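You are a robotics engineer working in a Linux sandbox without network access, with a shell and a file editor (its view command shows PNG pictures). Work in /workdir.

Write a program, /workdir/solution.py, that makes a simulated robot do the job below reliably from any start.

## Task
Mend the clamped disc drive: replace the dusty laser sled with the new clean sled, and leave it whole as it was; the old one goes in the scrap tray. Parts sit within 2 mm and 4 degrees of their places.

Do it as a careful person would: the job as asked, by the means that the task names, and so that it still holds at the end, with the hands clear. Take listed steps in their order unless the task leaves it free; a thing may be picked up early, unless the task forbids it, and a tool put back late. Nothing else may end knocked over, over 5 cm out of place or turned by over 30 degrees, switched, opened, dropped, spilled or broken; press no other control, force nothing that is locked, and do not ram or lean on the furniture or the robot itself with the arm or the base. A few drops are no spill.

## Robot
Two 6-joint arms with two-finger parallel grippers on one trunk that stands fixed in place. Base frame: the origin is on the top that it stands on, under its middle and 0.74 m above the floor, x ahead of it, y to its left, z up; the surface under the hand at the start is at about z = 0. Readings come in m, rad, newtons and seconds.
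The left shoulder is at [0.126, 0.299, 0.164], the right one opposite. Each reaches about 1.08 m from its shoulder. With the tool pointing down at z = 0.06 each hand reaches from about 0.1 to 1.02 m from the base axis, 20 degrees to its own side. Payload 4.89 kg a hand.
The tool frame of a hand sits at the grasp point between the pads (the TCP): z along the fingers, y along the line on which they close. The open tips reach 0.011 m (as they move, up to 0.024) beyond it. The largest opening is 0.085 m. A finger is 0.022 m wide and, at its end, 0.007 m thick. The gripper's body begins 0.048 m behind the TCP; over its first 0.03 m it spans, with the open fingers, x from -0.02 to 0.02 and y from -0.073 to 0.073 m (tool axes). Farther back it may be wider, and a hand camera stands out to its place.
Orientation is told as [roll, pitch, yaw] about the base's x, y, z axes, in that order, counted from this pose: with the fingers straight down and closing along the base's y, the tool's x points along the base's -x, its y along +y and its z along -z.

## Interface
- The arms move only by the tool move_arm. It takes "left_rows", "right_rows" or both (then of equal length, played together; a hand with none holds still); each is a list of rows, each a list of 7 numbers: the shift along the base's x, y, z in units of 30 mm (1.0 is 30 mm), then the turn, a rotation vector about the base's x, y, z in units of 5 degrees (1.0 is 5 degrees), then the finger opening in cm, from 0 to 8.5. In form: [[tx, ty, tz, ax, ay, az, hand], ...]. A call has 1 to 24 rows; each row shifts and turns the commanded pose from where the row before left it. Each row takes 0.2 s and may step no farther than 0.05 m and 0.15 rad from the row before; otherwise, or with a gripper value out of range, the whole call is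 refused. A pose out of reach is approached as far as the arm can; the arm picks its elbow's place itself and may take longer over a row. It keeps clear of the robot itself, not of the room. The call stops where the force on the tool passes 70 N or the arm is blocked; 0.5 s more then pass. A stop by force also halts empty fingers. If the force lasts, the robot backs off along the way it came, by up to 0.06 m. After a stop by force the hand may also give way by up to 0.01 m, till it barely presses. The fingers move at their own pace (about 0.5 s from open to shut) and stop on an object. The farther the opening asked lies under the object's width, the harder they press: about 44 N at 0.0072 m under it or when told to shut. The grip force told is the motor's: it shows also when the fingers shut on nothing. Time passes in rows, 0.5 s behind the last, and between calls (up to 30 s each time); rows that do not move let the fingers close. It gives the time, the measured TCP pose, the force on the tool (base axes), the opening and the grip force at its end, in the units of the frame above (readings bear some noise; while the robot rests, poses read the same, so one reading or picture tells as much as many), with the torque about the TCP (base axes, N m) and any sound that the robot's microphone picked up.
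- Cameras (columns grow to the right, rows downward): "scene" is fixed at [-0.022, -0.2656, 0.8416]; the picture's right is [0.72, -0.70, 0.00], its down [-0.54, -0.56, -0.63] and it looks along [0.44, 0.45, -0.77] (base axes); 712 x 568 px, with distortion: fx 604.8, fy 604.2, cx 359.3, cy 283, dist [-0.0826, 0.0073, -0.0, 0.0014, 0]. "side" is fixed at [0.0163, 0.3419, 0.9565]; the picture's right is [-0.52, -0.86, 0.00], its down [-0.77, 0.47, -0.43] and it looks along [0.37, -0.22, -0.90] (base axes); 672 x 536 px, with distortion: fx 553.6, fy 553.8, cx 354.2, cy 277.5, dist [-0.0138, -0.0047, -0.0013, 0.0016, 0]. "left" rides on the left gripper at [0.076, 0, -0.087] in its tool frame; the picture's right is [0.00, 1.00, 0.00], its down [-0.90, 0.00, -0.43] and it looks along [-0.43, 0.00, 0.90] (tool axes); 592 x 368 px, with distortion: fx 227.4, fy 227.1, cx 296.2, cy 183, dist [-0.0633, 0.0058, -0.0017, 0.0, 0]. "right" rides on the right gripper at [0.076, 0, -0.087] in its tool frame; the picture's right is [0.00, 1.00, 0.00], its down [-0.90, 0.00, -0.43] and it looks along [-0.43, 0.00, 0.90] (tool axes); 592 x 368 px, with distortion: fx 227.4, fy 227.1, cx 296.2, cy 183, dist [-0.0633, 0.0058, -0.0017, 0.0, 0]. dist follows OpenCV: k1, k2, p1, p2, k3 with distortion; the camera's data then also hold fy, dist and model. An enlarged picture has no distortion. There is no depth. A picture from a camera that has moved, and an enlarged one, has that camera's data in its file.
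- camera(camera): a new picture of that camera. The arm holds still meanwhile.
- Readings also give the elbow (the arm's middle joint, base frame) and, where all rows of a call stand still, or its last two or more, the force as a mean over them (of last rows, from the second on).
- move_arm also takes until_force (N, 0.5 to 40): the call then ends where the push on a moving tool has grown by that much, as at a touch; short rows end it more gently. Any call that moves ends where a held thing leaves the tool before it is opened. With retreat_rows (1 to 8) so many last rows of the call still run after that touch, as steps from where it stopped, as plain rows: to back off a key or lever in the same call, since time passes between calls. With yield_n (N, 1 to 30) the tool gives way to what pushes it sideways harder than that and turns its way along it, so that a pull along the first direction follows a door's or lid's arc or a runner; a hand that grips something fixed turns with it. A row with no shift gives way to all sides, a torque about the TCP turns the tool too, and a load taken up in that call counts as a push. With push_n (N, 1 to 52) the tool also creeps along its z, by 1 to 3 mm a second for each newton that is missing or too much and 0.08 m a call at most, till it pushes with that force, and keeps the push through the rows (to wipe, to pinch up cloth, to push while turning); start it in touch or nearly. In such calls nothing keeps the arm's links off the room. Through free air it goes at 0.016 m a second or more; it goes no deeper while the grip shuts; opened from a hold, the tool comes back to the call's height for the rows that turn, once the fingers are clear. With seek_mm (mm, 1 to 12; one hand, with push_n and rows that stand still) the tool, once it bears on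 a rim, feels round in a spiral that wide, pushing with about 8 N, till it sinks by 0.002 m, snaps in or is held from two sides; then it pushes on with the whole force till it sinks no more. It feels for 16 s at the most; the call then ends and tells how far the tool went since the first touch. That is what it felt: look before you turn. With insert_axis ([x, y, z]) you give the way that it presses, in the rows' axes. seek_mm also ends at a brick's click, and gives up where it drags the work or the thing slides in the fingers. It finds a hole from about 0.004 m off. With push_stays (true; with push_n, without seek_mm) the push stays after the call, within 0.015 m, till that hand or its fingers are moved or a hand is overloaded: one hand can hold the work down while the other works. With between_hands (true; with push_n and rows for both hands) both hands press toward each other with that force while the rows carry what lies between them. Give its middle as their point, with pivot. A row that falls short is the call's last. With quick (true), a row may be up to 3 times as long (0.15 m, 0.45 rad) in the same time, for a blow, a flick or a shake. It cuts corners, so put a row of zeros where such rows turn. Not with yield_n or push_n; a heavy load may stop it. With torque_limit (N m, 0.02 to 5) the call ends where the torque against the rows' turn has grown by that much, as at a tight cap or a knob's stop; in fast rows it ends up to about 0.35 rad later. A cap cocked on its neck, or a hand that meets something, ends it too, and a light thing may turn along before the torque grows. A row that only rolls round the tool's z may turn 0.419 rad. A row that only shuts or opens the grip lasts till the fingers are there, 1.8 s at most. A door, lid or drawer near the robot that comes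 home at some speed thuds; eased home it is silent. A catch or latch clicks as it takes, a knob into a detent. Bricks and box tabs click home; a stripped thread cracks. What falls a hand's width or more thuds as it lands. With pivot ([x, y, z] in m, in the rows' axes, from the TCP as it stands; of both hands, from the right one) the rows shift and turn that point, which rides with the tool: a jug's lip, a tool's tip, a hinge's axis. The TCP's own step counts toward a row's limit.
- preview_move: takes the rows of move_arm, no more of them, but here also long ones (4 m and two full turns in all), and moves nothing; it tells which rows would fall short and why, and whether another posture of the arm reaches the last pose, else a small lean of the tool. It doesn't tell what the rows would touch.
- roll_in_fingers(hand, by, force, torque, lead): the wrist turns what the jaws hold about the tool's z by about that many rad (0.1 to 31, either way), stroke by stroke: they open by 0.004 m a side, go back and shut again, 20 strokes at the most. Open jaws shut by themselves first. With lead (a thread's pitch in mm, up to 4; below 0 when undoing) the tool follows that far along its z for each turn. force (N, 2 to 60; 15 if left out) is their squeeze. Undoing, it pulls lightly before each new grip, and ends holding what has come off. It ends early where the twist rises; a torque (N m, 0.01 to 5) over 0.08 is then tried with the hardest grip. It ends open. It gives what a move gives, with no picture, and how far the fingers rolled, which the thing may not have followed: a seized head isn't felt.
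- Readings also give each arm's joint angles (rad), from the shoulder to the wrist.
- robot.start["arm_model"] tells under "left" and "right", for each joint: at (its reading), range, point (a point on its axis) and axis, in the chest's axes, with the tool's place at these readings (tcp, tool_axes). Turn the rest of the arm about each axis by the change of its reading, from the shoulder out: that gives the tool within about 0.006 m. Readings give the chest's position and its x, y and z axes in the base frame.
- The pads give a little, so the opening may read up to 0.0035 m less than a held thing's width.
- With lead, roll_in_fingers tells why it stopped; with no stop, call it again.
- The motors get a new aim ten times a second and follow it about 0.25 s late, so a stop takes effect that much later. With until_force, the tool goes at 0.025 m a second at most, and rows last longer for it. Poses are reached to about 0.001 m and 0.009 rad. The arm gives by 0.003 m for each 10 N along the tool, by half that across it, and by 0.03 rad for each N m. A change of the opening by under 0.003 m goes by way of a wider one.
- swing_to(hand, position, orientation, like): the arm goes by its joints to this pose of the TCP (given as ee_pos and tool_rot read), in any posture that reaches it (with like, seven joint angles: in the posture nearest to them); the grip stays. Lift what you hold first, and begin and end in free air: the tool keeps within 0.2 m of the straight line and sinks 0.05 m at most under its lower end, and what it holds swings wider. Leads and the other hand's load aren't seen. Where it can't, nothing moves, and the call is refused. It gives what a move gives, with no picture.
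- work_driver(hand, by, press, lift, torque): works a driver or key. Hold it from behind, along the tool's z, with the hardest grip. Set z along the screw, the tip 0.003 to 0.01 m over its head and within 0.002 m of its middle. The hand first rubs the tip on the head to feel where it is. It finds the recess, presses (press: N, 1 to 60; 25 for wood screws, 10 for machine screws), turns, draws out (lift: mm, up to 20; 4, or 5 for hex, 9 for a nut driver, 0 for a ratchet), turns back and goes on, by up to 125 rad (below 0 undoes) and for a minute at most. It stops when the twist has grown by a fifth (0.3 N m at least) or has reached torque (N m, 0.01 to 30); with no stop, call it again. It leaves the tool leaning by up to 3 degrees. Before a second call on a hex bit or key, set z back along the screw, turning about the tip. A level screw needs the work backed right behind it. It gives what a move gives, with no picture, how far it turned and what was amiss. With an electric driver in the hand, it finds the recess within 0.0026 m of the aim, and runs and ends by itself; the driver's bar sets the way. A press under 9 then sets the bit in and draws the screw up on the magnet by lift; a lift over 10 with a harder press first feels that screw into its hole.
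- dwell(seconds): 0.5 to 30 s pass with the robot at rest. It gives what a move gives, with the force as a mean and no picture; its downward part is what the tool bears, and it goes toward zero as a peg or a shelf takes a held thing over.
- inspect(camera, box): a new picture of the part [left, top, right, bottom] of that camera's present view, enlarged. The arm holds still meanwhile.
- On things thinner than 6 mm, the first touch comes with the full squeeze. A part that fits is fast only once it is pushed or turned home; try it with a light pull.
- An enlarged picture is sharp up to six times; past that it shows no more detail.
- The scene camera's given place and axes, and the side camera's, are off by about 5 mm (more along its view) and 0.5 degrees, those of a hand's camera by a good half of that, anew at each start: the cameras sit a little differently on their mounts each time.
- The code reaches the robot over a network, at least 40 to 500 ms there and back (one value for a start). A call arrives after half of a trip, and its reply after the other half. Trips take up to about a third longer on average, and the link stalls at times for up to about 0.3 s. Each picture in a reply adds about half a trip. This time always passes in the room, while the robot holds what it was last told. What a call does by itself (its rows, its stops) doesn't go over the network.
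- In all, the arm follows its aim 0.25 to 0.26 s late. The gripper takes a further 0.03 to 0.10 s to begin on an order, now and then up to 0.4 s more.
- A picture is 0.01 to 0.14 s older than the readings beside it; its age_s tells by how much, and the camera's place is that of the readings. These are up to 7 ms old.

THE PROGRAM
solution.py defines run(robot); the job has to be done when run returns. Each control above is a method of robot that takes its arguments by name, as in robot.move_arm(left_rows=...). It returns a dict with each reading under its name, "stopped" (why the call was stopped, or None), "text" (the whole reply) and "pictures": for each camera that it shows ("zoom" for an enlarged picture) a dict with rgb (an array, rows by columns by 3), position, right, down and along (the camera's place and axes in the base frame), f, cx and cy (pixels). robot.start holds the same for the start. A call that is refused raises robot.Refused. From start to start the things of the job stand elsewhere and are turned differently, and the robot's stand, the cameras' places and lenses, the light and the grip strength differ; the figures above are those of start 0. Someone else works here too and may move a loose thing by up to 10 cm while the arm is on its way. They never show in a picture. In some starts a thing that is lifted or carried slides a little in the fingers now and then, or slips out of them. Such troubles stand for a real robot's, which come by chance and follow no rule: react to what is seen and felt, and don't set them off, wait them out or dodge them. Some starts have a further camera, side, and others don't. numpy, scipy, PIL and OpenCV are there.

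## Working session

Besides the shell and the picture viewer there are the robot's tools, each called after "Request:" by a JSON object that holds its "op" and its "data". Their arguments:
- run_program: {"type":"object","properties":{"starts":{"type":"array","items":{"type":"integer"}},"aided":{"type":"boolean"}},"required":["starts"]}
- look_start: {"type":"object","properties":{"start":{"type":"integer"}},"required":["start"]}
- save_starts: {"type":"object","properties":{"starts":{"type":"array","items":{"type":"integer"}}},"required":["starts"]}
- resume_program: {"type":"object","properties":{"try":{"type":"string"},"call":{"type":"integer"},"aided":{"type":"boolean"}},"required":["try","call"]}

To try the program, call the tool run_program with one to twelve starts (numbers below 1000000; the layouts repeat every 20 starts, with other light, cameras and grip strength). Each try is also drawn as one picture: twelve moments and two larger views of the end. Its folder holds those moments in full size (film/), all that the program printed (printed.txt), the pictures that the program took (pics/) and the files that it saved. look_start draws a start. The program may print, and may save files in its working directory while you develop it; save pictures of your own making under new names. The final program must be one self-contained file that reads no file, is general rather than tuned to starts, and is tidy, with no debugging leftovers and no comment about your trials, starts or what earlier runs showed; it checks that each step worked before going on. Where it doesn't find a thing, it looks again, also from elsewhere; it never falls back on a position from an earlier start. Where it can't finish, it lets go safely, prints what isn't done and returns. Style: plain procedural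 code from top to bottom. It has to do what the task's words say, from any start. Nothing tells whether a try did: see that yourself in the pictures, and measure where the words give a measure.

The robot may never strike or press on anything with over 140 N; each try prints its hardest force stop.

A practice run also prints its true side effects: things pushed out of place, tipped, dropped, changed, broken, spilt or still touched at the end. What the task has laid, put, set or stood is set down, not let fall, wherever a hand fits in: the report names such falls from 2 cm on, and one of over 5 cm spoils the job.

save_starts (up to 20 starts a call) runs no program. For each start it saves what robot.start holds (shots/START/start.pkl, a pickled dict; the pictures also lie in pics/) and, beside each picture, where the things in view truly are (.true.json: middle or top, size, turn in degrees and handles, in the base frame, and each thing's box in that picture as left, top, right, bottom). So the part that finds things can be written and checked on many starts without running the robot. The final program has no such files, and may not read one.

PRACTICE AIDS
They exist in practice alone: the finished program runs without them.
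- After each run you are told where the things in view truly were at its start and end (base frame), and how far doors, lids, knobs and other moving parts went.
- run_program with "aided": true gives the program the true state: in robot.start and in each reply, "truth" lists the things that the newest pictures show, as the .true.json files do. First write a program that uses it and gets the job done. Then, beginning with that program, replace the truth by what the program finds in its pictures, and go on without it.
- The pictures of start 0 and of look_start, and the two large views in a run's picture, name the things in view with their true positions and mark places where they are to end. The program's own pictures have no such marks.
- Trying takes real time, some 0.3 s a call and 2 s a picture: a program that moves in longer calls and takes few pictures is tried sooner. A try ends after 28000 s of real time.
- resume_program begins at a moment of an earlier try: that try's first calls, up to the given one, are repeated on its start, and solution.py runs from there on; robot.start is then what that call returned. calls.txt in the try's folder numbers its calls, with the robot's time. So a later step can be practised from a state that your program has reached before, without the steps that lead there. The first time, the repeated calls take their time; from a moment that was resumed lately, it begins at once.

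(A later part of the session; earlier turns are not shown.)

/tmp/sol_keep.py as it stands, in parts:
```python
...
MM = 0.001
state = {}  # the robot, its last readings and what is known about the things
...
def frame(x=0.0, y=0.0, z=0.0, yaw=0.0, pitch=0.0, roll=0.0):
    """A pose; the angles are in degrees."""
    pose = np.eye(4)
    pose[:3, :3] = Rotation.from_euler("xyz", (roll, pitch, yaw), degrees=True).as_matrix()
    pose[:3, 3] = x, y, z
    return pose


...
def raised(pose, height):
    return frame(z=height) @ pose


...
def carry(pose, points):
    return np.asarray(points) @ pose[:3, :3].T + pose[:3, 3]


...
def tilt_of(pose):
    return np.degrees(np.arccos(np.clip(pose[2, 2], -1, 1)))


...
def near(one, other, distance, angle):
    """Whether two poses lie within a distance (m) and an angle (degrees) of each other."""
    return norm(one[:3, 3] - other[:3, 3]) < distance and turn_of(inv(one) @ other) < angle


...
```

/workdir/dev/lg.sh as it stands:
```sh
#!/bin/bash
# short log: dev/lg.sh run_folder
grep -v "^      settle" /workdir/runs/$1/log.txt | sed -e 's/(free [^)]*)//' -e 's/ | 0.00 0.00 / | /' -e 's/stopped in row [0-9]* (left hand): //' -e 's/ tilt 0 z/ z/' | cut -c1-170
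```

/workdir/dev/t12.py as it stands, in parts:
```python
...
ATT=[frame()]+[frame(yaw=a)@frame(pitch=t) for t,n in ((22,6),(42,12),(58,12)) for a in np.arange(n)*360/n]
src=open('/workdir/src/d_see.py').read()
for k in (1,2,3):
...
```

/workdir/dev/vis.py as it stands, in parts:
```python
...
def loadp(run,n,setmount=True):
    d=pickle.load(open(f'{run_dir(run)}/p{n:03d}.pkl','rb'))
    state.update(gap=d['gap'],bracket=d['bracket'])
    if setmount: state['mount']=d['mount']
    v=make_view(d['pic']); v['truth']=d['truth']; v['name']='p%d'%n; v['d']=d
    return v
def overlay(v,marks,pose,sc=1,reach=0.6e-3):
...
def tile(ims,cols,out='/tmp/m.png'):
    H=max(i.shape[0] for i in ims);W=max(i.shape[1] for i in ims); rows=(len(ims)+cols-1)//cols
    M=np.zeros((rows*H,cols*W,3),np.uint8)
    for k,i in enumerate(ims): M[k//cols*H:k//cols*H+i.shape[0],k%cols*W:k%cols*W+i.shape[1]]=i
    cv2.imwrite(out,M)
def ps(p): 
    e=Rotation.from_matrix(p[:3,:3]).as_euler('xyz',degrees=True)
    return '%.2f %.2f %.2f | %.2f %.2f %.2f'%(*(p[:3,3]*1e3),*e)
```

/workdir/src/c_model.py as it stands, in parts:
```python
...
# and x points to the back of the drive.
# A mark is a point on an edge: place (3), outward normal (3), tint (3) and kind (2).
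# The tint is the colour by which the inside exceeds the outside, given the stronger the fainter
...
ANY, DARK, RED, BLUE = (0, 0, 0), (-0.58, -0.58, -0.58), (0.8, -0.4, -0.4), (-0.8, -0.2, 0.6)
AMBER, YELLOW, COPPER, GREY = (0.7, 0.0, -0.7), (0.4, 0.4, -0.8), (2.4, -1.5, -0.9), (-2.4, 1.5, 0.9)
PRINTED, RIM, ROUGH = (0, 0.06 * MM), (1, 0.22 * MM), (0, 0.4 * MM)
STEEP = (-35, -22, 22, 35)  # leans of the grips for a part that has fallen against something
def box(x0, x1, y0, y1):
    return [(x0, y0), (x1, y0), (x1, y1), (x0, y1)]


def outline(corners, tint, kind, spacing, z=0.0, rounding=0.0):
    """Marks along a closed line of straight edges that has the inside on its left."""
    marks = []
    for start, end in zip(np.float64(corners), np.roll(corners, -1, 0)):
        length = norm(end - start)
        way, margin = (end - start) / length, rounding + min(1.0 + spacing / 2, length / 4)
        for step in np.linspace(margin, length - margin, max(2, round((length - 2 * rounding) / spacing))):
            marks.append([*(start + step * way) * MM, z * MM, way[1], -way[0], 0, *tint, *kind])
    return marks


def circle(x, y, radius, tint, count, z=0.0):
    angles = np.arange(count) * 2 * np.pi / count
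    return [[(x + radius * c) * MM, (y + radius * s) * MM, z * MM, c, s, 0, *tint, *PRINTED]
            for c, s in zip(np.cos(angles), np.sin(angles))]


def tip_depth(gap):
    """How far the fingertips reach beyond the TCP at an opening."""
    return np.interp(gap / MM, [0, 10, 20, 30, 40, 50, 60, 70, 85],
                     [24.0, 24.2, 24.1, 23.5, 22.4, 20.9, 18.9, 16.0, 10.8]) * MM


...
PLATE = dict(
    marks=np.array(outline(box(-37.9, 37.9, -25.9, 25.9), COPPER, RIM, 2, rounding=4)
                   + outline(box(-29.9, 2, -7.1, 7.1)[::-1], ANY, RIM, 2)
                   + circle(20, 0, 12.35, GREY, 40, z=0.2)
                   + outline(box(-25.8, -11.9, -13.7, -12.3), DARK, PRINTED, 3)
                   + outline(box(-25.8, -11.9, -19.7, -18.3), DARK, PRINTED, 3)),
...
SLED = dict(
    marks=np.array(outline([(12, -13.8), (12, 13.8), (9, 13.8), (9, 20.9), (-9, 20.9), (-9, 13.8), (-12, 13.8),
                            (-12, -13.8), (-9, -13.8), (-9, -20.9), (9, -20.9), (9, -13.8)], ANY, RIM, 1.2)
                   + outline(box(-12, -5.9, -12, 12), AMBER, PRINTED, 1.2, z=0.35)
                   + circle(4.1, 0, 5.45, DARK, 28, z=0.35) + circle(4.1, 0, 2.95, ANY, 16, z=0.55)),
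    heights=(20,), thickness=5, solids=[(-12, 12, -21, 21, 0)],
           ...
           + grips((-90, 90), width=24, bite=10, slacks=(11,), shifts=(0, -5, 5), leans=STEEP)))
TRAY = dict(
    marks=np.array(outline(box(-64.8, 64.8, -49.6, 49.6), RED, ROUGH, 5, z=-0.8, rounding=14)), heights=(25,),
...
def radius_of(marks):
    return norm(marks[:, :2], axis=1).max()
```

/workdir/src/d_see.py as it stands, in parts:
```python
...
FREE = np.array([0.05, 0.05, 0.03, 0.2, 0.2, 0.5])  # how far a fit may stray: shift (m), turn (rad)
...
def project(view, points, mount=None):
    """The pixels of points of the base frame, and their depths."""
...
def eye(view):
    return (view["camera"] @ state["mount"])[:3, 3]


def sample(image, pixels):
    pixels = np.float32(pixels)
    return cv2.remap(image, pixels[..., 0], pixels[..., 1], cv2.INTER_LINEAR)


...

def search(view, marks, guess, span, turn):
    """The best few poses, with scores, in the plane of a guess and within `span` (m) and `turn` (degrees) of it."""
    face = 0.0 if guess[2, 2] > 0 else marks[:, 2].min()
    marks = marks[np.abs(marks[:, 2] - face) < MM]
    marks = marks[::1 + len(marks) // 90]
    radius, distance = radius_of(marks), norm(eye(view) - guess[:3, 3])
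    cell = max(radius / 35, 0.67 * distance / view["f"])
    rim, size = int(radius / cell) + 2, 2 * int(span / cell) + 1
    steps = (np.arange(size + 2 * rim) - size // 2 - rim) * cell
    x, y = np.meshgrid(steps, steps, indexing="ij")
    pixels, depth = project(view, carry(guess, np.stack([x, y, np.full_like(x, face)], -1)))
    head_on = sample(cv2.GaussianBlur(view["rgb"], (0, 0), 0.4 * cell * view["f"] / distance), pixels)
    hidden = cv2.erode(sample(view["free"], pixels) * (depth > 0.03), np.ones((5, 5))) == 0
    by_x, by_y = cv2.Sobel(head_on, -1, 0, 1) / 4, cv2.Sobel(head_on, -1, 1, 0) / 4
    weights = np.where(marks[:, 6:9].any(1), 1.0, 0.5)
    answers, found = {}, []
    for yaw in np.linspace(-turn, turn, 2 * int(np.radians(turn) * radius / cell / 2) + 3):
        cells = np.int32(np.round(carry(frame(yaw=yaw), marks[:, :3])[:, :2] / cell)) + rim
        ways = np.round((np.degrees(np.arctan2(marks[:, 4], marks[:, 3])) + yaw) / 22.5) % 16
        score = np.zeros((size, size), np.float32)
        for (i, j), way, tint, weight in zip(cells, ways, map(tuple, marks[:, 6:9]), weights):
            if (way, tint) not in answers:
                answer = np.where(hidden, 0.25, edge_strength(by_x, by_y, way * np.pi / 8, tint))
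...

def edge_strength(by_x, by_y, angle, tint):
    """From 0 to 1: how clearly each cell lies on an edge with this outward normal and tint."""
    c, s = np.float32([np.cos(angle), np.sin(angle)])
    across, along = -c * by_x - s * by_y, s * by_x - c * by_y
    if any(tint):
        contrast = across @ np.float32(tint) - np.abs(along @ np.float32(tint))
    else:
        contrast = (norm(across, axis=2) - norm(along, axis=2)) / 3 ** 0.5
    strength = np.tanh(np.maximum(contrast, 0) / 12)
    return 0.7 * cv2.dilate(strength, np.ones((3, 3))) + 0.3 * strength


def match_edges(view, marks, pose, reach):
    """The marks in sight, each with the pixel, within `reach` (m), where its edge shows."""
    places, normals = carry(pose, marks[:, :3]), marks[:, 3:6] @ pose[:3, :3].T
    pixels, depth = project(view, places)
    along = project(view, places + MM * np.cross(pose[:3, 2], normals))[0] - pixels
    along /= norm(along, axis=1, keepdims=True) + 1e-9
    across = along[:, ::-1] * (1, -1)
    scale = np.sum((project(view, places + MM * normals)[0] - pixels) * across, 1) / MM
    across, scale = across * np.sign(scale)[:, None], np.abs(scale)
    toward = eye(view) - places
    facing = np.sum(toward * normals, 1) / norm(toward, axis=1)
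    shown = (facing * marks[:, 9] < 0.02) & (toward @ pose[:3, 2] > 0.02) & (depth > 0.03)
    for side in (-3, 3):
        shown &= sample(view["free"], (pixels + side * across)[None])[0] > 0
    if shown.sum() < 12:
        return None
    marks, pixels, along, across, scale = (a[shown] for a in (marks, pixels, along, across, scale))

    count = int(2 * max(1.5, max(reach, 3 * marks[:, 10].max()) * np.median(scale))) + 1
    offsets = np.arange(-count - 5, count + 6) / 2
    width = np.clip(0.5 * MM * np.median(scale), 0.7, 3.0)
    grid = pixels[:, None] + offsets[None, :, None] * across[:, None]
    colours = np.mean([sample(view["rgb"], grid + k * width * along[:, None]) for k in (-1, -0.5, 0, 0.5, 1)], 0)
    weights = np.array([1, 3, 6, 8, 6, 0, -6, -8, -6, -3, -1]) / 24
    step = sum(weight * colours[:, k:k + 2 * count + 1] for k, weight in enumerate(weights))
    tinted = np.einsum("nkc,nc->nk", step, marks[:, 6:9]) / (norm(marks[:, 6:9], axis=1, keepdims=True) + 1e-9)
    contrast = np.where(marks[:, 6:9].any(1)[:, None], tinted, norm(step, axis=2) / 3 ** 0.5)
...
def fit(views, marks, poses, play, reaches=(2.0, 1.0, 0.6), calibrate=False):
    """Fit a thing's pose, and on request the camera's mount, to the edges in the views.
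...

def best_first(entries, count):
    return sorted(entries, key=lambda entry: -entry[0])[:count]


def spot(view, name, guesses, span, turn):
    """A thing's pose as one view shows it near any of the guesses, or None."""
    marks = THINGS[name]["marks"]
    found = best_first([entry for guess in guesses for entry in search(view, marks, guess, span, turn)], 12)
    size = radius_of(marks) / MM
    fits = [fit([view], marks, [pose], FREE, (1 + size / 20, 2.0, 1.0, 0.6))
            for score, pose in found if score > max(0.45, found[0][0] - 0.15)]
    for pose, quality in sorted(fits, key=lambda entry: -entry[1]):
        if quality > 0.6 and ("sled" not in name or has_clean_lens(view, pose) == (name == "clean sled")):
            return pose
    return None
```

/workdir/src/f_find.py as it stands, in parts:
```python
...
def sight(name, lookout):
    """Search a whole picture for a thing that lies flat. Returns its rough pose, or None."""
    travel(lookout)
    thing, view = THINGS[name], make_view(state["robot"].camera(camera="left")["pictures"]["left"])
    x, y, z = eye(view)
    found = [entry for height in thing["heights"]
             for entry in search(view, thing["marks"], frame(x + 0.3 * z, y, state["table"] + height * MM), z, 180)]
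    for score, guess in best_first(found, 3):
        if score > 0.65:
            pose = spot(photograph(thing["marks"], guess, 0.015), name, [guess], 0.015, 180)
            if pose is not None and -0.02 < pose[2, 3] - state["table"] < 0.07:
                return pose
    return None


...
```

Request:
{"op": "run_program", "data": {"starts": [0], "aided": true}}

```text
start 0: the program ran to its end; ended at 107 s after 149 calls; force stops 0; side effects: none; picture: runs/019_start0/film.png
truly, at the start (base frame, m): clean sled middle [0.347, -0.157, 0.006], turned -115.0 degrees; taped drive lid middle [0.356, 0.172, 0.043], turned -90.0 degrees; drv scrap top [0.32, 0.345, 0.004], turned -90.0 degrees; leaflet middle [0.615, 0.044, 0.133], turned -91.0 degrees; scrap tray middle [0.32, 0.345, 0.013], turned -90.0 degrees
truly, at the end (base frame, m): clean sled middle [0.347, -0.157, 0.006], turned -115.0 degrees; taped drive lid middle [0.356, 0.172, 0.043], turned -90.0 degrees; drv scrap top [0.32, 0.345, 0.004], turned -90.0 degrees; scrap tray middle [0.32, 0.345, 0.013], turned -90.0 degrees; fan motor middle [0.44, -0.544, 0.041], turned -90.0 degrees; heater coil middle [0.43, -0.645, 0.031], turned -90.0 degrees; intake grille middle [0.325, -0.56, 0.041], turned -90.0 degrees; lint filter middle [0.325, -0.61, 0.041], turned -90.0 degrees; nozzle grille middle [0.315, -0.66, 0.03], turned -90.0 degrees; leaflet middle [0.624, -0.88, 0.133], turned -90.0 degrees
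0.25 0.06 -90 -45x -30 30 45 60 70
0.25 0.06 0 -45 -30 30 45 60 70
0.25 0.06 90 -45 -30 30 45x 60x 70x
0.3 -0.14 -90 -45 -30 30 45 60 70
0.3 -0.14 0 -45 -30 30 45 60 70
0.3 -0.14 90 -45 -30 30 45 60 70
0.3 -0.09 -90 -45 -30 30 45 60 70
0.3 -0.09 0 -45 -30 30 45 60 70
0.3 -0.09 90 -45 -30 30 45 60 70
0.3 0.0 -90 -45 -30 30 45 60 70
0.3 0.0 0 -45 -30 30 45 60 70
0.3 0.0 90 -45 -30 30 45 60 70
0.465 0.335 -90 -45 -30 30 45 60 70
0.465 0.335 0 -45x -30 30 45 60 70
0.465 0.335 90 -45 -30 30 45 60 70
0.465 0.485 -90 -45 -30 30 45 60 70
0.465 0.485 0 -45x -30 30 45 60 70
0.465 0.485 90 -45 -30 30 45 60 70
0.415 0.534 -90 -45 -30 30 45 60 70x
0.415 0.534 0 -45x -30x 30 45 60 70
0.415 0.534 90 -45 -30 30 45 60 70
-90 -45 True [0.381  0.5197 0.0226] 45.2
-90 -60 True [0.3793 0.5197 0.0332] 60.1
90 60 True [0.3793 0.5198 0.0201] 60.2
90 75 True [0.3795 0.5212 0.0294] 75.0
```

```bash
cd /workdir && cp /tmp/sol_keep.py solution.py; ls runs/019_start0/pics; python - <<'EOF'
import cv2,glob,numpy as np
fs=sorted(glob.glob('/workdir/runs/019_start0/pics/*scene.png'))[-4:]
ims=[cv2.resize(cv2.imread(f)[0:260,130:480],None,fx=1.7,fy=1.7,interpolation=cv2.INTER_CUBIC) for f in fs]
cv2.imwrite('/tmp/m.png',np.vstack([np.hstack(ims[:2]),np.hstack(ims[2:])]))
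EOF
```

```text
000_left.json
000_left.png
000_right.json
000_right.png
000_scene.json
000_scene.png
000_side.json
000_side.png
144_scene.json
144_scene.png
149_scene.json
149_scene.png
157_scene.json
157_scene.png
163_scene.json
163_scene.png
```

View /tmp/m.png

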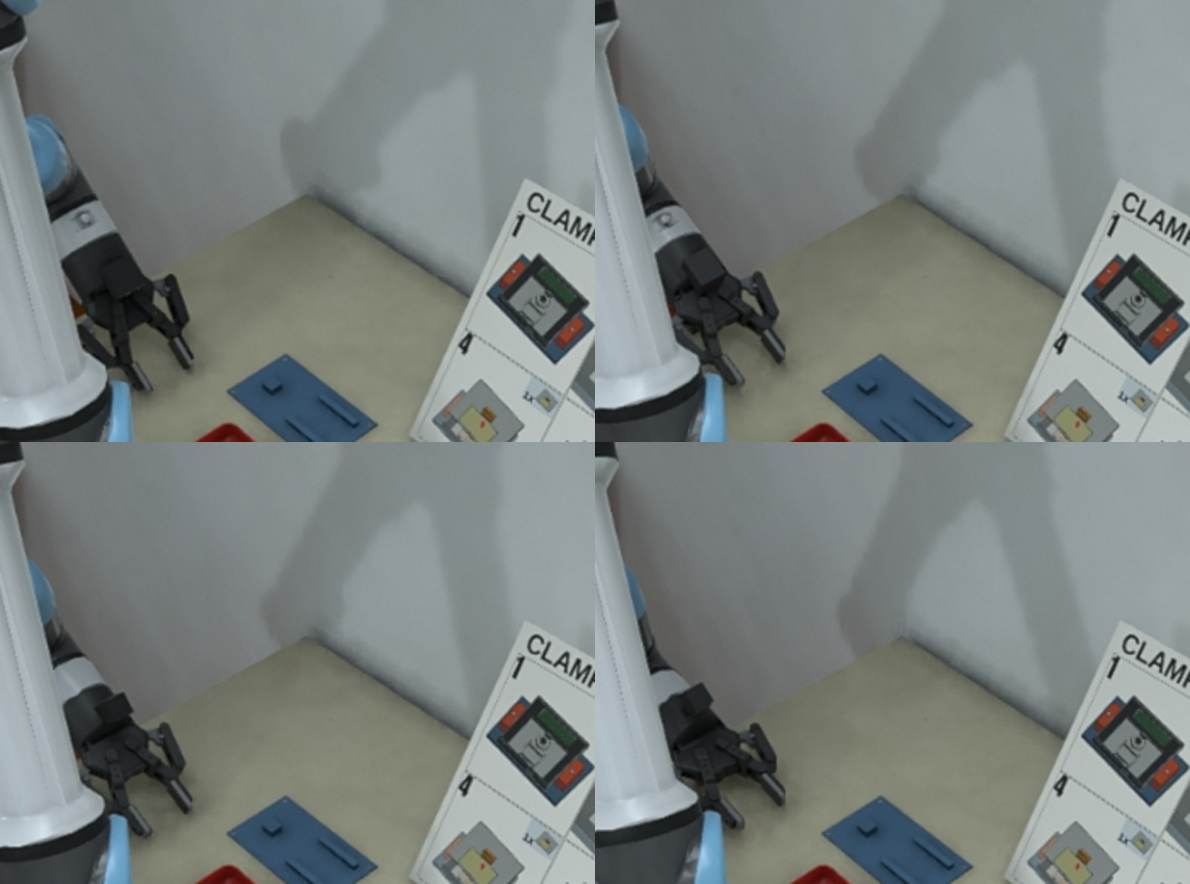

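```bash
cd /workdir && cp -r src /tmp/src_v3 && python - <<'EOF'
def sub(path, old, new):
    s=open(path).read()
    assert s.count(old)==1,(path,old,s.count(old))
    open(path,'w').write(s.replace(old,new))
p='src/c_model.py'
sub(p,"# A mark is a point on an edge: place (3), outward normal (3), tint (3) and kind (2).",
      "# A mark is a point on the edge of a face: place (3), outward normal (3), face normal (3), tint (3)\n# and kind (2).")
sub(p,"way[1], -way[0], 0, *tint, *kind])","way[1], -way[0], 0, 0, 0, 1, *tint, *kind])")
sub(p,"z * MM, c, s, 0, *tint, *PRINTED]","z * MM, c, s, 0, 0, 0, 1, *tint, *PRINTED]")
sub(p,"PRINTED, RIM, ROUGH = (0, 0.06 * MM), (1, 0.22 * MM), (0, 0.4 * MM)","PRINTED, RIM, CORNER, ROUGH = (0, 0.06 * MM), (1, 0.22 * MM), (0, 0.22 * MM), (0, 0.4 * MM)")
sub(p,'''def tip_depth(gap):''','''def moved(pose, marks):
    return np.c_[carry(pose, marks[:, :3]), marks[:, 3:6] @ pose[:3, :3].T, marks[:, 6:9] @ pose[:3, :3].T, marks[:, 9:]]


def block(length, width, depth, spacing):
    """Marks round all six faces of a block that hangs from the middle of the top face."""
    faces = []
    for turn in [frame(pitch=pitch) for pitch in (0, 90, 180, 270)] + [frame(roll=90), frame(roll=-90)]:
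        x, y, z = np.abs(np.array([length, width, depth]) @ turn[:3, :3]) / 2
        faces.append(moved(raised(turn, -depth / 2 * MM), np.array(outline(box(-x, x, -y, y), ANY, CORNER, spacing, z))))
    return np.concatenate(faces)


def tip_depth(gap):''')
sub(p,'''TRAY = dict(''','''BODY, EARS = block(23.8, 27.8, 5, 1.5), block(17.8, 41.8, 3, 1.5)
PLATE["edges"] = np.r_[block(75.6, 51.6, 7, 2.5), PLATE["marks"][PLATE["marks"][:, 9] != COPPER[0]]]
SLED["edges"] = np.r_[BODY[(np.abs(BODY[:, 0]) > 9 * MM) | (BODY[:, 2] < -MM)], EARS[np.abs(EARS[:, 1]) > 14 * MM],
                      SLED["marks"][SLED["marks"][:, 2] > 0]]
TRAY = dict(''')

p='src/d_see.py'
s=open(p).read()
a=s.index('def search('); b=s.index('def edge_strength')
s=s[:a]+'''def best_first(entries, count):
    return sorted(entries, key=lambda entry: -entry[0])[:count]


def search(view, marks, attitudes, plane, span, turn, fineness):
    """Scores and poses of a thing seen along a plane's normal, within `span` (m) and `turn` (degrees)."""
    radius, distance = radius_of(marks), norm(eye(view) - plane[:3, 3])
    cell = max(radius / fineness, 0.67 * distance / view["f"])
    rim, size = int(radius / cell) + 2, 2 * int(span / cell) + 1
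    steps = (np.arange(size + 2 * rim) - size // 2 - rim) * cell
    x, y = np.meshgrid(steps, steps, indexing="ij")
    pixels, depth = project(view, carry(plane, np.stack([x, y, 0 * x], -1)))
    head_on = sample(cv2.GaussianBlur(view["rgb"], (0, 0), 0.4 * cell * view["f"] / distance), pixels)
    hidden = cv2.erode(sample(view["free"], pixels) * (depth > 0.03), np.ones((5, 5))) == 0
    by_x, by_y = cv2.Sobel(head_on, -1, 0, 1) / 4, cv2.Sobel(head_on, -1, 1, 0) / 4
    answers = {(way, tint): np.float32(np.where(hidden, 0.25, edge_strength(by_x, by_y, way * np.pi / 8, tint))
                                       * (1.0 if any(tint) else 0.5))
               for way in range(16) for tint in set(map(tuple, marks[:, 9:12]))}
    found = []
    for attitude in attitudes:
        shown = moved(attitude, marks)
        shown = shown[(shown[:, 8] > 0.2) & (np.abs(np.cross(shown[:, 6:9], shown[:, 3:6])[:, 2]) < 0.9)]
        shown = shown[::1 + len(shown) // (2.6 * fineness).__int__()]
        tangents, tints = np.cross(shown[:, 6:9], shown[:, 3:6]), list(map(tuple, shown[:, 9:12]))
        for yaw in np.linspace(-turn, turn, 2 * int(np.radians(turn) * radius / cell / 2) + 3):
            cells = np.int32(np.round(carry(frame(yaw=yaw), shown[:, :3])[:, :2] / cell)) + rim
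            ways = np.round((np.degrees(np.arctan2(-tangents[:, 0], tangents[:, 1])) + yaw) / 22.5) % 16
            score = np.zeros((size, size), np.float32)
            for (i, j), way, tint in zip(cells.tolist(), ways.tolist(), tints):
                score += answers[way, tint][i:i + size, j:j + size]
            for _ in range(3):
                _, best, _, (j, i) = cv2.minMaxLoc(score)
                found.append((best / sum(1.0 if any(tint) else 0.5 for tint in tints),
                              steps[i + rim], steps[j + rim], yaw, attitude))
                cv2.circle(score, (j, i), rim // 2, 0, -1)
    return found


def search_flat(view, marks, guess, span, turn):
    found = search(view, marks[np.abs(marks[:, 2]) < MM], [np.eye(4)], guess, span, turn, 35)
    return distinct(found, guess, radius_of(marks), 3)


def distinct(found, plane, radius, count):
    out = []
    for score, x, y, yaw, attitude in best_first(found, 30 * count):
        pose = plane @ frame(x, y, 0, yaw) @ attitude
        if len(out) < count and not any(near(pose, other, radius / 2, 35) for _, other in out):
            out.append((score, pose))
    return out


'''+s[b:]
a=s.index('def match_edges'); b=s.index('    count = int(2')
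s=s[:a]+'''def match_edges(view, marks, pose, reach):
    """The marks in sight, each with the pixel, within `reach` (m), where its edge shows."""
    places, normals, faces = np.split(moved(pose, marks)[:, :9], 3, axis=1)
    pixels, depth = project(view, places)
    scale = view["f"] / depth
    along = project(view, places + MM * np.cross(faces, normals))[0] - pixels
    shown = (norm(along, axis=1) > 0.4 * MM * scale) & (depth > 0.03)
    along /= norm(along, axis=1, keepdims=True) + 1e-9
    across = along[:, ::-1] * (-1, 1)
    toward = (eye(view) - places) / norm(eye(view) - places, axis=1, keepdims=True)
    shown &= (np.sum(toward * normals, 1) * marks[:, 12] < 0.02) & (np.sum(toward * faces, 1) > 0.15)
    for side in (-3, 3):
        shown &= sample(view["free"], (pixels + side * across)[None])[0] > 0
    if shown.sum() < 12:
        return None
    marks, pixels, along, across, scale = (a[shown] for a in (marks, pixels, along, across, scale))

'''+s[b:]
t=s[s.index('    count = int(2'):]
t2=t.replace('marks[:, 10]','marks[:, 13]').replace('marks[:, 6:9]','marks[:, 9:12]')
t2=t2.replace('''def best_first(entries, count):
    return sorted(entries, key=lambda entry: -entry[0])[:count]


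''','').replace('search(view, marks, guess, span, turn)','search_flat(view, marks, guess, span, turn)')
s=s.replace(t,t2)
open(p,'w').write(s)
sub('src/f_find.py','in search(view, thing','in search_flat(view, thing')
EOF
cat > dev/t13.py <<'EOF'
exec(open('/workdir/dev/vis.py').read())
v=loadp('/workdir/runs/018_start11',33)
P=frame(.341,-.119,.008,-30)
q=spot(v,'clean sled',[P],0.02,180); print(ps(q), fit([v],SLED['marks'],[q],FREE)[1], fit([v],SLED['edges'],[q],FREE)[1])
pl=moved(q,SLED['marks'][:1]); a=project(v,pl[:,:3]+MM*np.cross(pl[:,6:9],pl[:,3:6]))[0]-project(v,pl[:,:3])[0]; n=project(v,pl[:,:3]+MM*pl[:,3:6])[0]-project(v,pl[:,:3])[0]
print(a[:,::-1]*(-1,1),n)
tile([overlay(v,SLED['marks'],q),overlay(v,SLED['edges'],q)],2)
EOF
python dev/t13.py
```

```text
341.06 -119.72 7.54 | 0.10 -0.24 -29.52 1.0 1.0
[[0.04543001 9.82913827]] [[0.28818441 8.16367529]]
```

View /tmp/m.png

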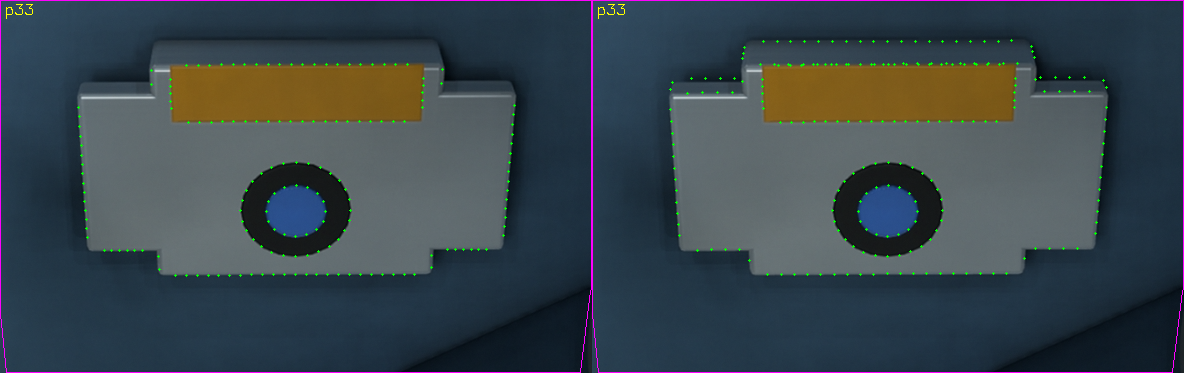

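```bash
cd /workdir && for r in 018_start1 018_start2 018_start5; do dev/lg.sh $r | grep -E "leaning" | sed -e 's/ q [0-9. ]*//' | cut -c1-140; done; cat > dev/t14.py <<'EOF'
exec(open('/workdir/dev/vis.py').read())
import time
def sphere(n):
    return [frame(pitch=np.degrees(np.arccos(1-(2*k+1)/n)))@frame(yaw=137.5*k) for k in range(n)]
def search_any(view,marks,place,n=160,fin=17):
    d=eye(view)-place[:3,3]
    plane=frame(*place[:3,3],np.degrees(np.arctan2(d[1],d[0])),np.degrees(np.arccos(d[2]/norm(d))))
    found=search(view,marks,sphere(n),plane,0.06,180,fin)
    return distinct(found,plane,radius_of(marks),12)
CASES=[('018_start11',(38,40,41,43,44),SLED,(.346,-.094,.015)),('018_start8',(90,91,92,93,94),SLED,(.295,.238,.016)),('018_start14',(67,68,69,71,72),SLED,(.313,.419,.01)),('016_start11',(73,74,75,76),PLATE,(.391,.309,.02))]
if __name__=='__main__':
  for run,ns,thing,c in CASES:
    views=[loadp('/workdir/runs/'+run,n) for n in ns]
    for v in views:
        t=time.time()
        f=search_any(v,thing['edges'],frame(c[0]+.02,c[1]-.02,.018)); t=time.time()-t
        res=[]
        for s,p in f:
            q,ql=fit([v],thing['edges'],[p],FREE,(2.5,1.5,1,.6))
            res.append('%.2f/%.2f%s'%(s,ql,'*%d'%tilt_of(q) if norm(project(v,q[None,:3,3])[0]-project(v,np.array([c]))[0])<0.006*v['f']/0.24 else ''))
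        print(run,v['name'],'%.1fs'%t,' '.join(res))
EOF
time python dev/t14.py
```

```text
  leaning deck plate p101 NoneTRUE [0.413, 0.304] yaw -15.0 tilt 45 z [0.0, 0.043]
  leaning deck plate p102 413.37 306.71 22.44 | -45.84 -0.58 -14.98TRUE [0.413, 0.304] yaw -15.0 tilt 45 
018_start11 p38 3.9s 0.94/0.61*96 0.91/0.49*103 0.91/0.59*75 0.90/0.45*76 0.89/0.40 0.89/0.71*81 0.88/0.69 0.88/0.25 0.87/0.63*122 0.87/0.17 0.87/0.20 0.87/0.71*81
018_start11 p40 3.9s 0.93/0.72*91 0.93/0.79*89 0.90/0.75*84 0.89/0.43 0.89/0.68 0.89/0.26 0.88/0.68 0.88/0.80*88 0.85/0.48 0.85/0.47 0.85/0.44 0.84/0.62
018_start11 p41 3.9s 0.96/0.70*81 0.96/0.42*129 0.95/0.41 0.95/0.77*81 0.91/0.35 0.91/0.63*118 0.91/0.27 0.91/0.72*85 0.90/0.84*70 0.90/0.66*113 0.90/0.56 0.90/0.44
018_start11 p43 2.8s 0.95/0.75 0.94/0.69*96 0.94/0.74*78 0.94/0.75*88 0.93/0.59*103 0.92/0.69*97 0.92/0.39 0.92/0.44 0.90/0.74*98 0.90/0.74*81 0.90/0.45 0.90/0.31
018_start11 p44 2.3s 0.94/0.91*76 0.93/0.49 0.93/0.57*97 0.93/0.48*110 0.92/0.73*82 0.91/0.52 0.90/0.55 0.90/0.62 0.90/0.69 0.90/0.66*114 0.90/0.50 0.88/0.29
018_start8 p90 3.2s 0.93/0.55 0.92/0.69 0.90/0.57 0.90/0.63 0.89/0.73 0.89/0.32 0.89/0.69 0.89/0.53 0.89/0.53 0.89/0.47 0.89/0.51 0.88/0.39
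018_start8 p91 2.8s 0.90/0.67 0.89/0.42 0.89/0.88 0.87/0.71 0.87/0.51*92 0.86/0.74 0.86/0.81 0.86/0.44*99 0.86/0.00 0.86/0.67 0.85/0.33 0.85/0.13
018_start8 p92 2.9s 0.90/0.76 0.88/0.54 0.88/0.76 0.88/0.00 0.87/0.10 0.87/0.51 0.87/0.65 0.87/0.70 0.87/0.48 0.86/0.84 0.86/0.57 0.85/0.60
018_start8 p93 4.0s 0.90/0.38 0.89/0.38 0.89/0.28 0.88/0.56 0.88/0.34 0.88/0.45 0.86/0.51 0.86/0.26 0.85/0.29 0.85/0.30 0.85/0.51 0.85/0.39
018_start8 p94 4.0s 0.93/0.56 0.92/0.55 0.90/0.31 0.90/0.74 0.90/0.52 0.89/0.44 0.89/0.51 0.88/0.70*79 0.88/0.55 0.88/0.54*76 0.88/0.37 0.88/0.52
018_start14 p67 4.0s 0.90/0.55 0.88/0.63 0.88/0.35 0.87/0.29 0.87/0.56 0.86/0.43 0.86/0.28 0.86/0.66 0.86/0.54 0.86/0.37 0.86/0.38 0.85/0.69
018_start14 p68 4.0s 0.95/0.69 0.94/0.85 0.91/0.57 0.91/0.69 0.91/0.89 0.91/0.53 0.91/0.62 0.91/0.87 0.90/0.54 0.90/0.39 0.90/0.44 0.90/0.63
018_start14 p69 3.6s 0.90/0.45 0.89/0.44 0.89/0.22 0.89/0.71 0.88/0.23 0.87/0.91*163 0.87/0.67 0.87/0.83 0.87/0.73 0.87/0.56 0.86/0.28 0.86/0.58
018_start14 p71 2.7s 0.88/0.16 0.87/0.26 0.86/0.38 0.86/0.55 0.86/0.47 0.86/0.81 0.85/0.44 0.85/0.60 0.85/0.33 0.85/0.56 0.85/0.50 0.85/0.51
018_start14 p72 2.6s 0.88/0.53 0.88/0.45 0.87/0.66 0.86/0.67 0.86/0.80 0.85/0.52 0.85/0.74 0.85/0.29 0.85/0.52 0.85/0.71 0.85/0.60 0.84/0.69
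016_start11 p73 1.9s 0.96/0.58 0.94/0.34 0.94/0.69 0.93/0.32 0.93/0.54 0.93/0.56 0.93/0.25 0.93/0.51 0.93/0.27 0.92/0.34 0.92/0.21 0.92/0.65
016_start11 p74 1.6s 0.95/0.26 0.94/0.37 0.94/0.74 0.94/0.64 0.94/0.53 0.94/0.60 0.93/0.80 0.93/0.77 0.93/0.78 0.93/0.46 0.93/0.53 0.93/0.73
016_start11 p75 1.5s 0.98/0.42 0.97/0.86 0.96/0.86 0.96/0.60 0.96/0.52 0.95/0.38 0.95/0.49 0.95/0.73 0.95/0.31 0.94/0.71 0.94/0.33 0.94/0.36
016_start11 p76 1.4s 0.97/0.64 0.96/0.63 0.95/0.57 0.95/0.63 0.95/0.40 0.94/0.76 0.94/0.83 0.94/0.25 0.94/0.66 0.94/0.33 0.94/0.83 0.94/0.63
real	1m12.674s
user	1m12.620s
sys	0m0.147s
```

```bash
cd /workdir && cat > dev/t15.py <<'EOF'
exec(open('/workdir/dev/vis.py').read())
import time,sys
def edge_volumes(view, grid, cell):
    """For eight ways in the picture: how clearly, from 0 to 3, each point of a grid shows on an edge."""
    pixels = project(view, grid)[0]
    shrink = norm(eye(view) - grid.mean((0, 1, 2))) / (cell * view["f"])
    pixels, small = pixels.reshape(-1, grid.shape[2], 2), cv2.resize(view["rgb"], None, None, shrink, shrink, cv2.INTER_AREA)
    by_x, by_y = cv2.Sobel(small, -1, 1, 0) / 4, cv2.Sobel(small, -1, 0, 1) / 4
    hidden = sample(view["free"], pixels) == 0
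    return [np.uint8(np.where(hidden, 1, 0.5 + 3 * sample(edge_strength(by_x, by_y, way * np.pi / 8, ANY), (pixels + 0.5) * shrink - 0.5))).ravel() for way in range(8)]

def search_space(views, marks, place, span, fin=16, N=150, ZM=2):
    radius = radius_of(marks); cell = radius / fin
    marks = marks[::1 + len(marks) // 110]
    rim, size, levels = fin + 2, 2 * int(span / cell) + 1, int(0.045 / cell / ZM) + 1
    steps = (np.arange(size + 2 * rim) - size // 2 - rim) * cell
    heights = (np.arange(levels + 2*(rim//ZM+1) + 1) - (rim // ZM+1)) * ZM * cell
    z, x, y = np.meshgrid(heights + state["table"], steps + place[0, 3], steps + place[1, 3], indexing="ij")
    grid = np.stack([x, y, z], -1)
    volumes = [edge_volumes(view, grid, cell) for view in views]
    side = len(steps); count = levels * side * side
    middle = place[:3, 3]
    towards = [(eye(view) - middle) / norm(eye(view) - middle) for view in views]
    jac = [(project(view, middle + MM * np.eye(3))[0] - project(view, middle)[0]) for view in views]
    found = []
    for k, yaw in product(range(N), np.arange(0, 360, 7.5)):
        turn = frame(yaw=yaw, pitch=np.degrees(np.arccos(1 - (2 * k + 1) / N))) @ frame(yaw=137.5 * k)
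        turned = moved(turn, marks)
        starts = (np.int64(np.round(turned[:, :3] / cell / (1, 1, ZM))) + (rim, rim, rim // ZM+1)) @ (side, 1, side * side)
        tangents = np.cross(turned[:, 6:9], turned[:, 3:6])
        total, used = np.zeros(count, np.uint16), 0
        for volume, toward, J in zip(volumes, towards, jac):
            shown = (turned[:, 6:9] @ toward > 0.2) & (np.abs(tangents @ toward) < 0.9)
            du, dv = (tangents[shown] @ J).T
            ways = np.int64(np.round(np.arctan2(-du, dv) / (np.pi / 8))) % 8
            score = np.zeros(count, np.uint8)
            for start, way in zip(starts[shown].tolist(), ways.tolist()):
                score += volume[way][start:start + count]
            total += score; used += shown.sum()
        total = total.reshape(levels, side, side)[:, :size, :size]
        l, i, j = np.unravel_index(total.argmax(), total.shape)
        found.append((total[l, i, j] / used / 3, frame(*grid[l + rim // ZM+1, i + rim, j + rim]) @ turn, used))
    return found
def pick(found,radius,count,key):
    out=[]
    for e in sorted(found,key=lambda e:-key(e))[:1000]:
        if len(out)<count and not any(near(e[1],o[1],radius/3,22) for o in out): out.append(e)
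    return out
CASES=[('018_start11',(38,40,41,43,44),SLED,(.346,-.094,.015)),('018_start8',(90,91,92,93,94),SLED,(.295,.238,.016)),('018_start14',(67,68,69,71,72),SLED,(.313,.419,.01)),('016_start11',(73,74,75,76),PLATE,(.391,.309,.02))]
if __name__=='__main__':
  for run,ns,thing,c in CASES:
    views=[loadp('/workdir/runs/'+run,n) for n in ns]
    t=time.time()
    f=search_space(views,thing['edges'],frame(c[0]+.02,c[1]-.02,.018),0.06); t=time.time()-t
    print(run,'%.1fs'%t)
    best=[]
    for s,p,used in pick(f,radius_of(thing['edges']),12,lambda e:e[0]):
        q,ql=fit(views,thing['edges'],[p]*len(views),FREE,(3,2,1,.6)); best.append((ql,q))
        print('  %.2f n%d %.2f'%(s,used,ql),ps(q),'*%d'%tilt_of(q) if norm(q[:3,3]-c)<0.006 else '')
    pickle.dump(best,open('/tmp/best_%s.pkl'%run,'wb'))
EOF
time python dev/t15.py
```

```text
018_start11 26.7s
  0.92 n161 0.87 344.24 -95.39 13.23 | 172.29 -88.96 -142.67 *91
  0.86 n172 0.59 345.94 -94.62 12.64 | 174.96 82.27 25.64 *97
  0.83 n147 0.64 348.68 -92.93 12.72 | 88.00 -89.69 121.66 *89
  0.82 n199 0.65 348.69 -92.92 12.71 | -79.87 89.68 -50.30 *89
  0.81 n194 0.59 344.15 -96.44 14.18 | -100.11 -80.55 123.95 *91
  0.79 n219 0.36 350.49 -94.72 14.83 | 73.08 -46.37 138.18 *78
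  0.78 n220 0.35 343.68 -92.69 19.43 | 89.81 50.64 -63.70 *89
  0.78 n214 0.38 345.75 -95.86 12.42 | 107.12 39.25 -40.62 *103
  0.77 n178 0.47 346.31 -94.46 14.52 | -7.56 74.46 -155.29 *74
  0.77 n122 0.35 353.58 -99.05 9.79 | 85.89 -6.35 115.93 
  0.77 n195 0.33 349.12 -92.32 13.64 | -9.84 75.68 33.22 *75
  0.77 n215 0.38 344.34 -94.34 10.06 | 104.81 -44.42 -74.00 *100
018_start8 32.9s
  0.79 n210 0.38 300.45 256.07 15.39 | 53.17 54.67 115.95 
  0.78 n187 0.39 302.69 250.92 13.04 | 108.65 59.15 -6.78 
  0.77 n195 0.46 300.39 251.45 14.81 | -112.74 -70.34 176.71 
  0.77 n209 0.35 302.83 250.47 10.56 | 85.99 -56.40 165.23 
  0.76 n187 0.46 302.92 251.77 17.20 | 14.18 85.14 82.28 
  0.76 n150 0.70 296.32 240.59 13.70 | -23.88 89.14 49.25 *89
  0.76 n184 0.38 293.15 256.27 25.49 | -92.53 -68.82 164.07 
  0.76 n220 0.63 296.33 240.83 14.09 | 165.63 -88.66 87.33 *91
  0.76 n188 0.45 296.73 252.54 15.11 | 114.59 80.52 -4.80 
  0.76 n165 0.39 291.09 257.55 11.81 | 133.68 -78.91 108.65 
  0.75 n193 0.37 303.76 254.42 15.71 | -59.05 60.34 4.02 
  0.75 n171 0.38 304.99 250.79 6.39 | 96.60 -27.61 -21.03 
018_start14 21.0s
  0.82 n166 0.88 313.38 418.50 5.70 | -164.45 6.94 157.95 *163
  0.80 n186 0.88 313.38 418.50 5.70 | 164.46 -6.93 -22.05 *163
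  0.79 n167 0.49 363.14 414.70 5.71 | 141.75 -80.39 128.18 
  0.79 n167 0.43 356.30 413.35 3.08 | 122.92 -70.68 156.78 
  0.78 n198 0.88 313.38 418.50 5.70 | 164.45 -6.94 -22.04 *163
  0.77 n150 0.40 374.01 412.33 0.39 | 61.25 68.00 -26.83 
  0.77 n164 0.41 360.85 414.73 6.45 | -104.65 71.40 -8.21 
  0.77 n191 0.36 356.32 409.62 -0.77 | 32.14 60.50 -58.64 
  0.76 n200 0.88 313.38 418.50 5.70 | -164.46 6.91 157.95 *163
  0.76 n165 0.47 348.19 414.65 1.51 | -154.57 66.10 -67.12 
  0.76 n184 0.37 360.80 408.20 0.42 | -46.94 -52.35 126.72 
  0.75 n182 0.44 379.51 414.73 -0.88 | 127.70 51.01 -142.11 
016_start11 4.5s
  0.99 n37 0.43 419.35 230.48 -2.85 | 145.67 -75.25 -148.40 
  0.97 n52 0.54 429.06 242.10 10.75 | 131.99 3.74 -89.49 
  0.97 n37 0.49 437.43 230.89 4.13 | -0.36 56.95 -0.63 
  0.96 n38 0.65 425.37 230.87 -1.66 | -177.41 66.67 2.55 
  0.96 n70 0.31 430.85 241.51 26.78 | 140.68 -3.65 -99.39 
  0.96 n38 0.46 429.41 240.86 7.87 | -58.46 -57.86 -125.92 
  0.95 n55 0.37 352.00 289.35 4.78 | 59.88 83.69 141.99 
  0.95 n54 0.49 363.06 286.07 -1.40 | 138.65 -79.84 132.85 
  0.95 n84 0.31 413.85 235.90 13.08 | 116.39 69.91 -74.07 
  0.95 n88 0.39 415.73 239.82 19.49 | 105.52 -43.65 -110.52 
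  0.94 n81 0.35 382.73 230.88 -0.65 | 102.14 1.32 -82.37 
  0.94 n55 0.54 397.20 228.81 -5.05 | -177.55 -62.87 177.71 
real	1m34.043s
user	1m33.206s
sys	0m0.687s
```

```bash
cd /workdir && cat > dev/t16.py <<'EOF'
exec(open('/workdir/dev/t15.py').read().split("if __name__")[0])
MODE=sys.argv[1]
def edge_volumes(view, grid, cell):
    pixels = project(view, grid)[0]
    shrink = 2 * norm(eye(view) - grid.mean((0, 1, 2))) / (cell * view["f"])
    pixels, small = pixels.reshape(-1, grid.shape[2], 2), cv2.resize(view["rgb"], None, None, shrink, shrink, cv2.INTER_AREA)
    grey = np.uint8(small)
    edges = cv2.Canny(cv2.GaussianBlur(grey,(0,0),0.6), 12, 24, L2gradient=True) > 0
    by_x, by_y = cv2.Sobel(small, -1, 1, 0), cv2.Sobel(small, -1, 0, 1)
    angle = 0.5*np.arctan2(2*(by_x*by_y).sum(2), (by_x**2-by_y**2).sum(2))
    hidden = sample(view["free"], pixels) == 0
    out=[]
    for way in range(8):
        on = edges & (np.cos(2*(angle - way*np.pi/8)) > np.cos(np.radians(2*float(MODE))))
        away = cv2.distanceTransform(np.uint8(~on), cv2.DIST_L2, 3)
        out.append(np.uint8(np.where(hidden, 1, sample(np.clip(4.2 - away, 0, 3.5), (pixels + 0.5) * shrink - 0.5))).ravel())
    return out
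for run,ns,thing,c in CASES:
    views=[loadp('/workdir/runs/'+run,n) for n in ns]
    t=time.time()
    f=search_space(views,thing['edges'],frame(c[0]+.02,c[1]-.02,.018),0.06); t=time.time()-t
    print(run,'%.1fs'%t)
    for key in (lambda e:e[0],lambda e:(e[0]-0.25)*e[2]**.5):
        res=[]
        for s,p,used in pick(f,radius_of(thing['edges']),10,key):
            q,ql=fit(views,thing['edges'],[p]*len(views),FREE,(3,2,1,.6))
            res.append('%.2f/%d/%.2f%s'%(s,used,ql,'*%d'%tilt_of(q) if norm(q[:3,3]-c)<0.006 else ''))
        print('  ',' '.join(res))
EOF
python dev/t16.py 20 > /tmp/o1 & python dev/t16.py 14 > /tmp/o2; wait; cat /tmp/o1 /tmp/o2
```

```text
018_start11 23.6s
   0.89/161/0.87*91 0.72/172/0.59*97 0.70/147/0.64*89 0.68/138/0.59*97 0.66/178/0.56*84 0.65/168/0.51*80 0.63/130/0.42*103 0.63/194/0.59*91 0.61/127/0.43 0.58/199/0.59*91
   0.89/161/0.87*91 0.72/172/0.59*97 0.70/147/0.64*89 0.66/178/0.56*84 0.63/198/0.54*82 0.63/194/0.59*91 0.58/241/0.41 0.57/228/0.34 0.58/199/0.59*91 0.60/168/0.64*89
018_start8 23.6s
   0.71/165/0.48 0.70/220/0.63*91 0.68/178/0.45 0.67/188/0.45 0.67/195/0.46 0.66/185/0.29 0.66/182/0.40 0.66/150/0.70*89 0.65/184/0.41 0.65/210/0.34
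   0.70/220/0.63*91 0.71/165/0.48 0.65/219/0.34 0.67/195/0.46 0.65/210/0.34 0.67/188/0.45 0.68/178/0.45 0.63/215/0.41 0.66/185/0.29 0.59/264/0.32
018_start14 22.7s
   0.74/199/0.88*163 0.70/166/0.88*162 0.69/175/0.88*163 0.67/150/0.36 0.67/164/0.36 0.66/167/0.50 0.65/180/0.37 0.65/191/0.38 0.63/166/0.42 0.63/159/0.37
   0.74/199/0.88*163 0.70/186/0.88*163 0.67/198/0.88*163 0.61/243/0.29 0.60/251/0.44 0.62/223/0.37 0.62/219/0.35 0.65/191/0.38 0.65/180/0.37 0.67/164/0.36
016_start11 6.2s
   0.95/37/0.50 0.93/76/0.67 0.91/52/0.58 0.90/38/0.74 0.89/37/0.43 0.89/55/0.46 0.89/38/0.23 0.88/81/0.21 0.87/84/0.31 0.87/59/0.42
   0.72/257/0.71*45 0.86/152/0.36 0.82/167/0.70*134 0.87/141/0.45 0.84/139/0.35 0.86/127/0.37 0.82/141/0.37 0.67/255/0.54*45 0.85/123/0.50 0.66/260/0.38
018_start11 27.3s
   0.87/161/0.87*91 0.69/172/0.59*97 0.66/149/0.64*89 0.64/138/0.59*97 0.64/178/0.56*84 0.61/168/0.51*80 0.61/130/0.42*104 0.60/194/0.59*91 0.58/127/0.43 0.54/215/0.42
   0.87/161/0.87*91 0.69/172/0.59*97 0.64/178/0.56*84 0.66/149/0.64*89 0.60/194/0.59*91 0.61/168/0.51*80 0.64/138/0.59*97 0.52/241/0.41 0.61/130/0.42*104 0.51/215/0.41
018_start8 22.7s
   0.66/179/0.41 0.64/178/0.41 0.63/220/0.63*91 0.62/165/0.49 0.61/150/0.70*89 0.61/184/0.41 0.60/195/0.46 0.60/192/0.43 0.60/180/0.43 0.60/140/0.42
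   0.63/220/0.63*91 0.66/179/0.41 0.64/178/0.41 0.60/215/0.41 0.60/195/0.46 0.60/192/0.43 0.61/184/0.41 0.55/261/0.35 0.60/192/0.47 0.62/165/0.49
018_start14 20.7s
   0.69/199/0.88*163 0.66/186/0.88*163 0.62/167/0.50 0.61/164/0.36 0.61/191/0.38 0.60/198/0.88*163 0.60/167/0.46 0.59/169/0.40 0.59/150/0.34 0.59/180/0.36
   0.69/199/0.88*163 0.66/186/0.88*163 0.58/251/0.44 0.60/198/0.88*163 0.57/243/0.38 0.61/191/0.38 0.58/219/0.41 0.57/223/0.30 0.62/167/0.50 0.55/251/0.29
016_start11 5.6s
   0.95/37/0.50 0.89/52/0.54 0.89/76/0.70 0.87/55/0.46 0.87/38/0.24 0.87/38/0.74 0.86/40/0.33 0.85/84/0.24 0.85/81/0.26 0.84/51/0.54
   0.80/152/0.37 0.67/257/0.71*45 0.81/141/0.50 0.81/139/0.35 0.80/141/0.45 0.83/127/0.37 0.74/167/0.70*134 0.84/112/0.51 0.80/123/0.50 0.68/194/0.49
```

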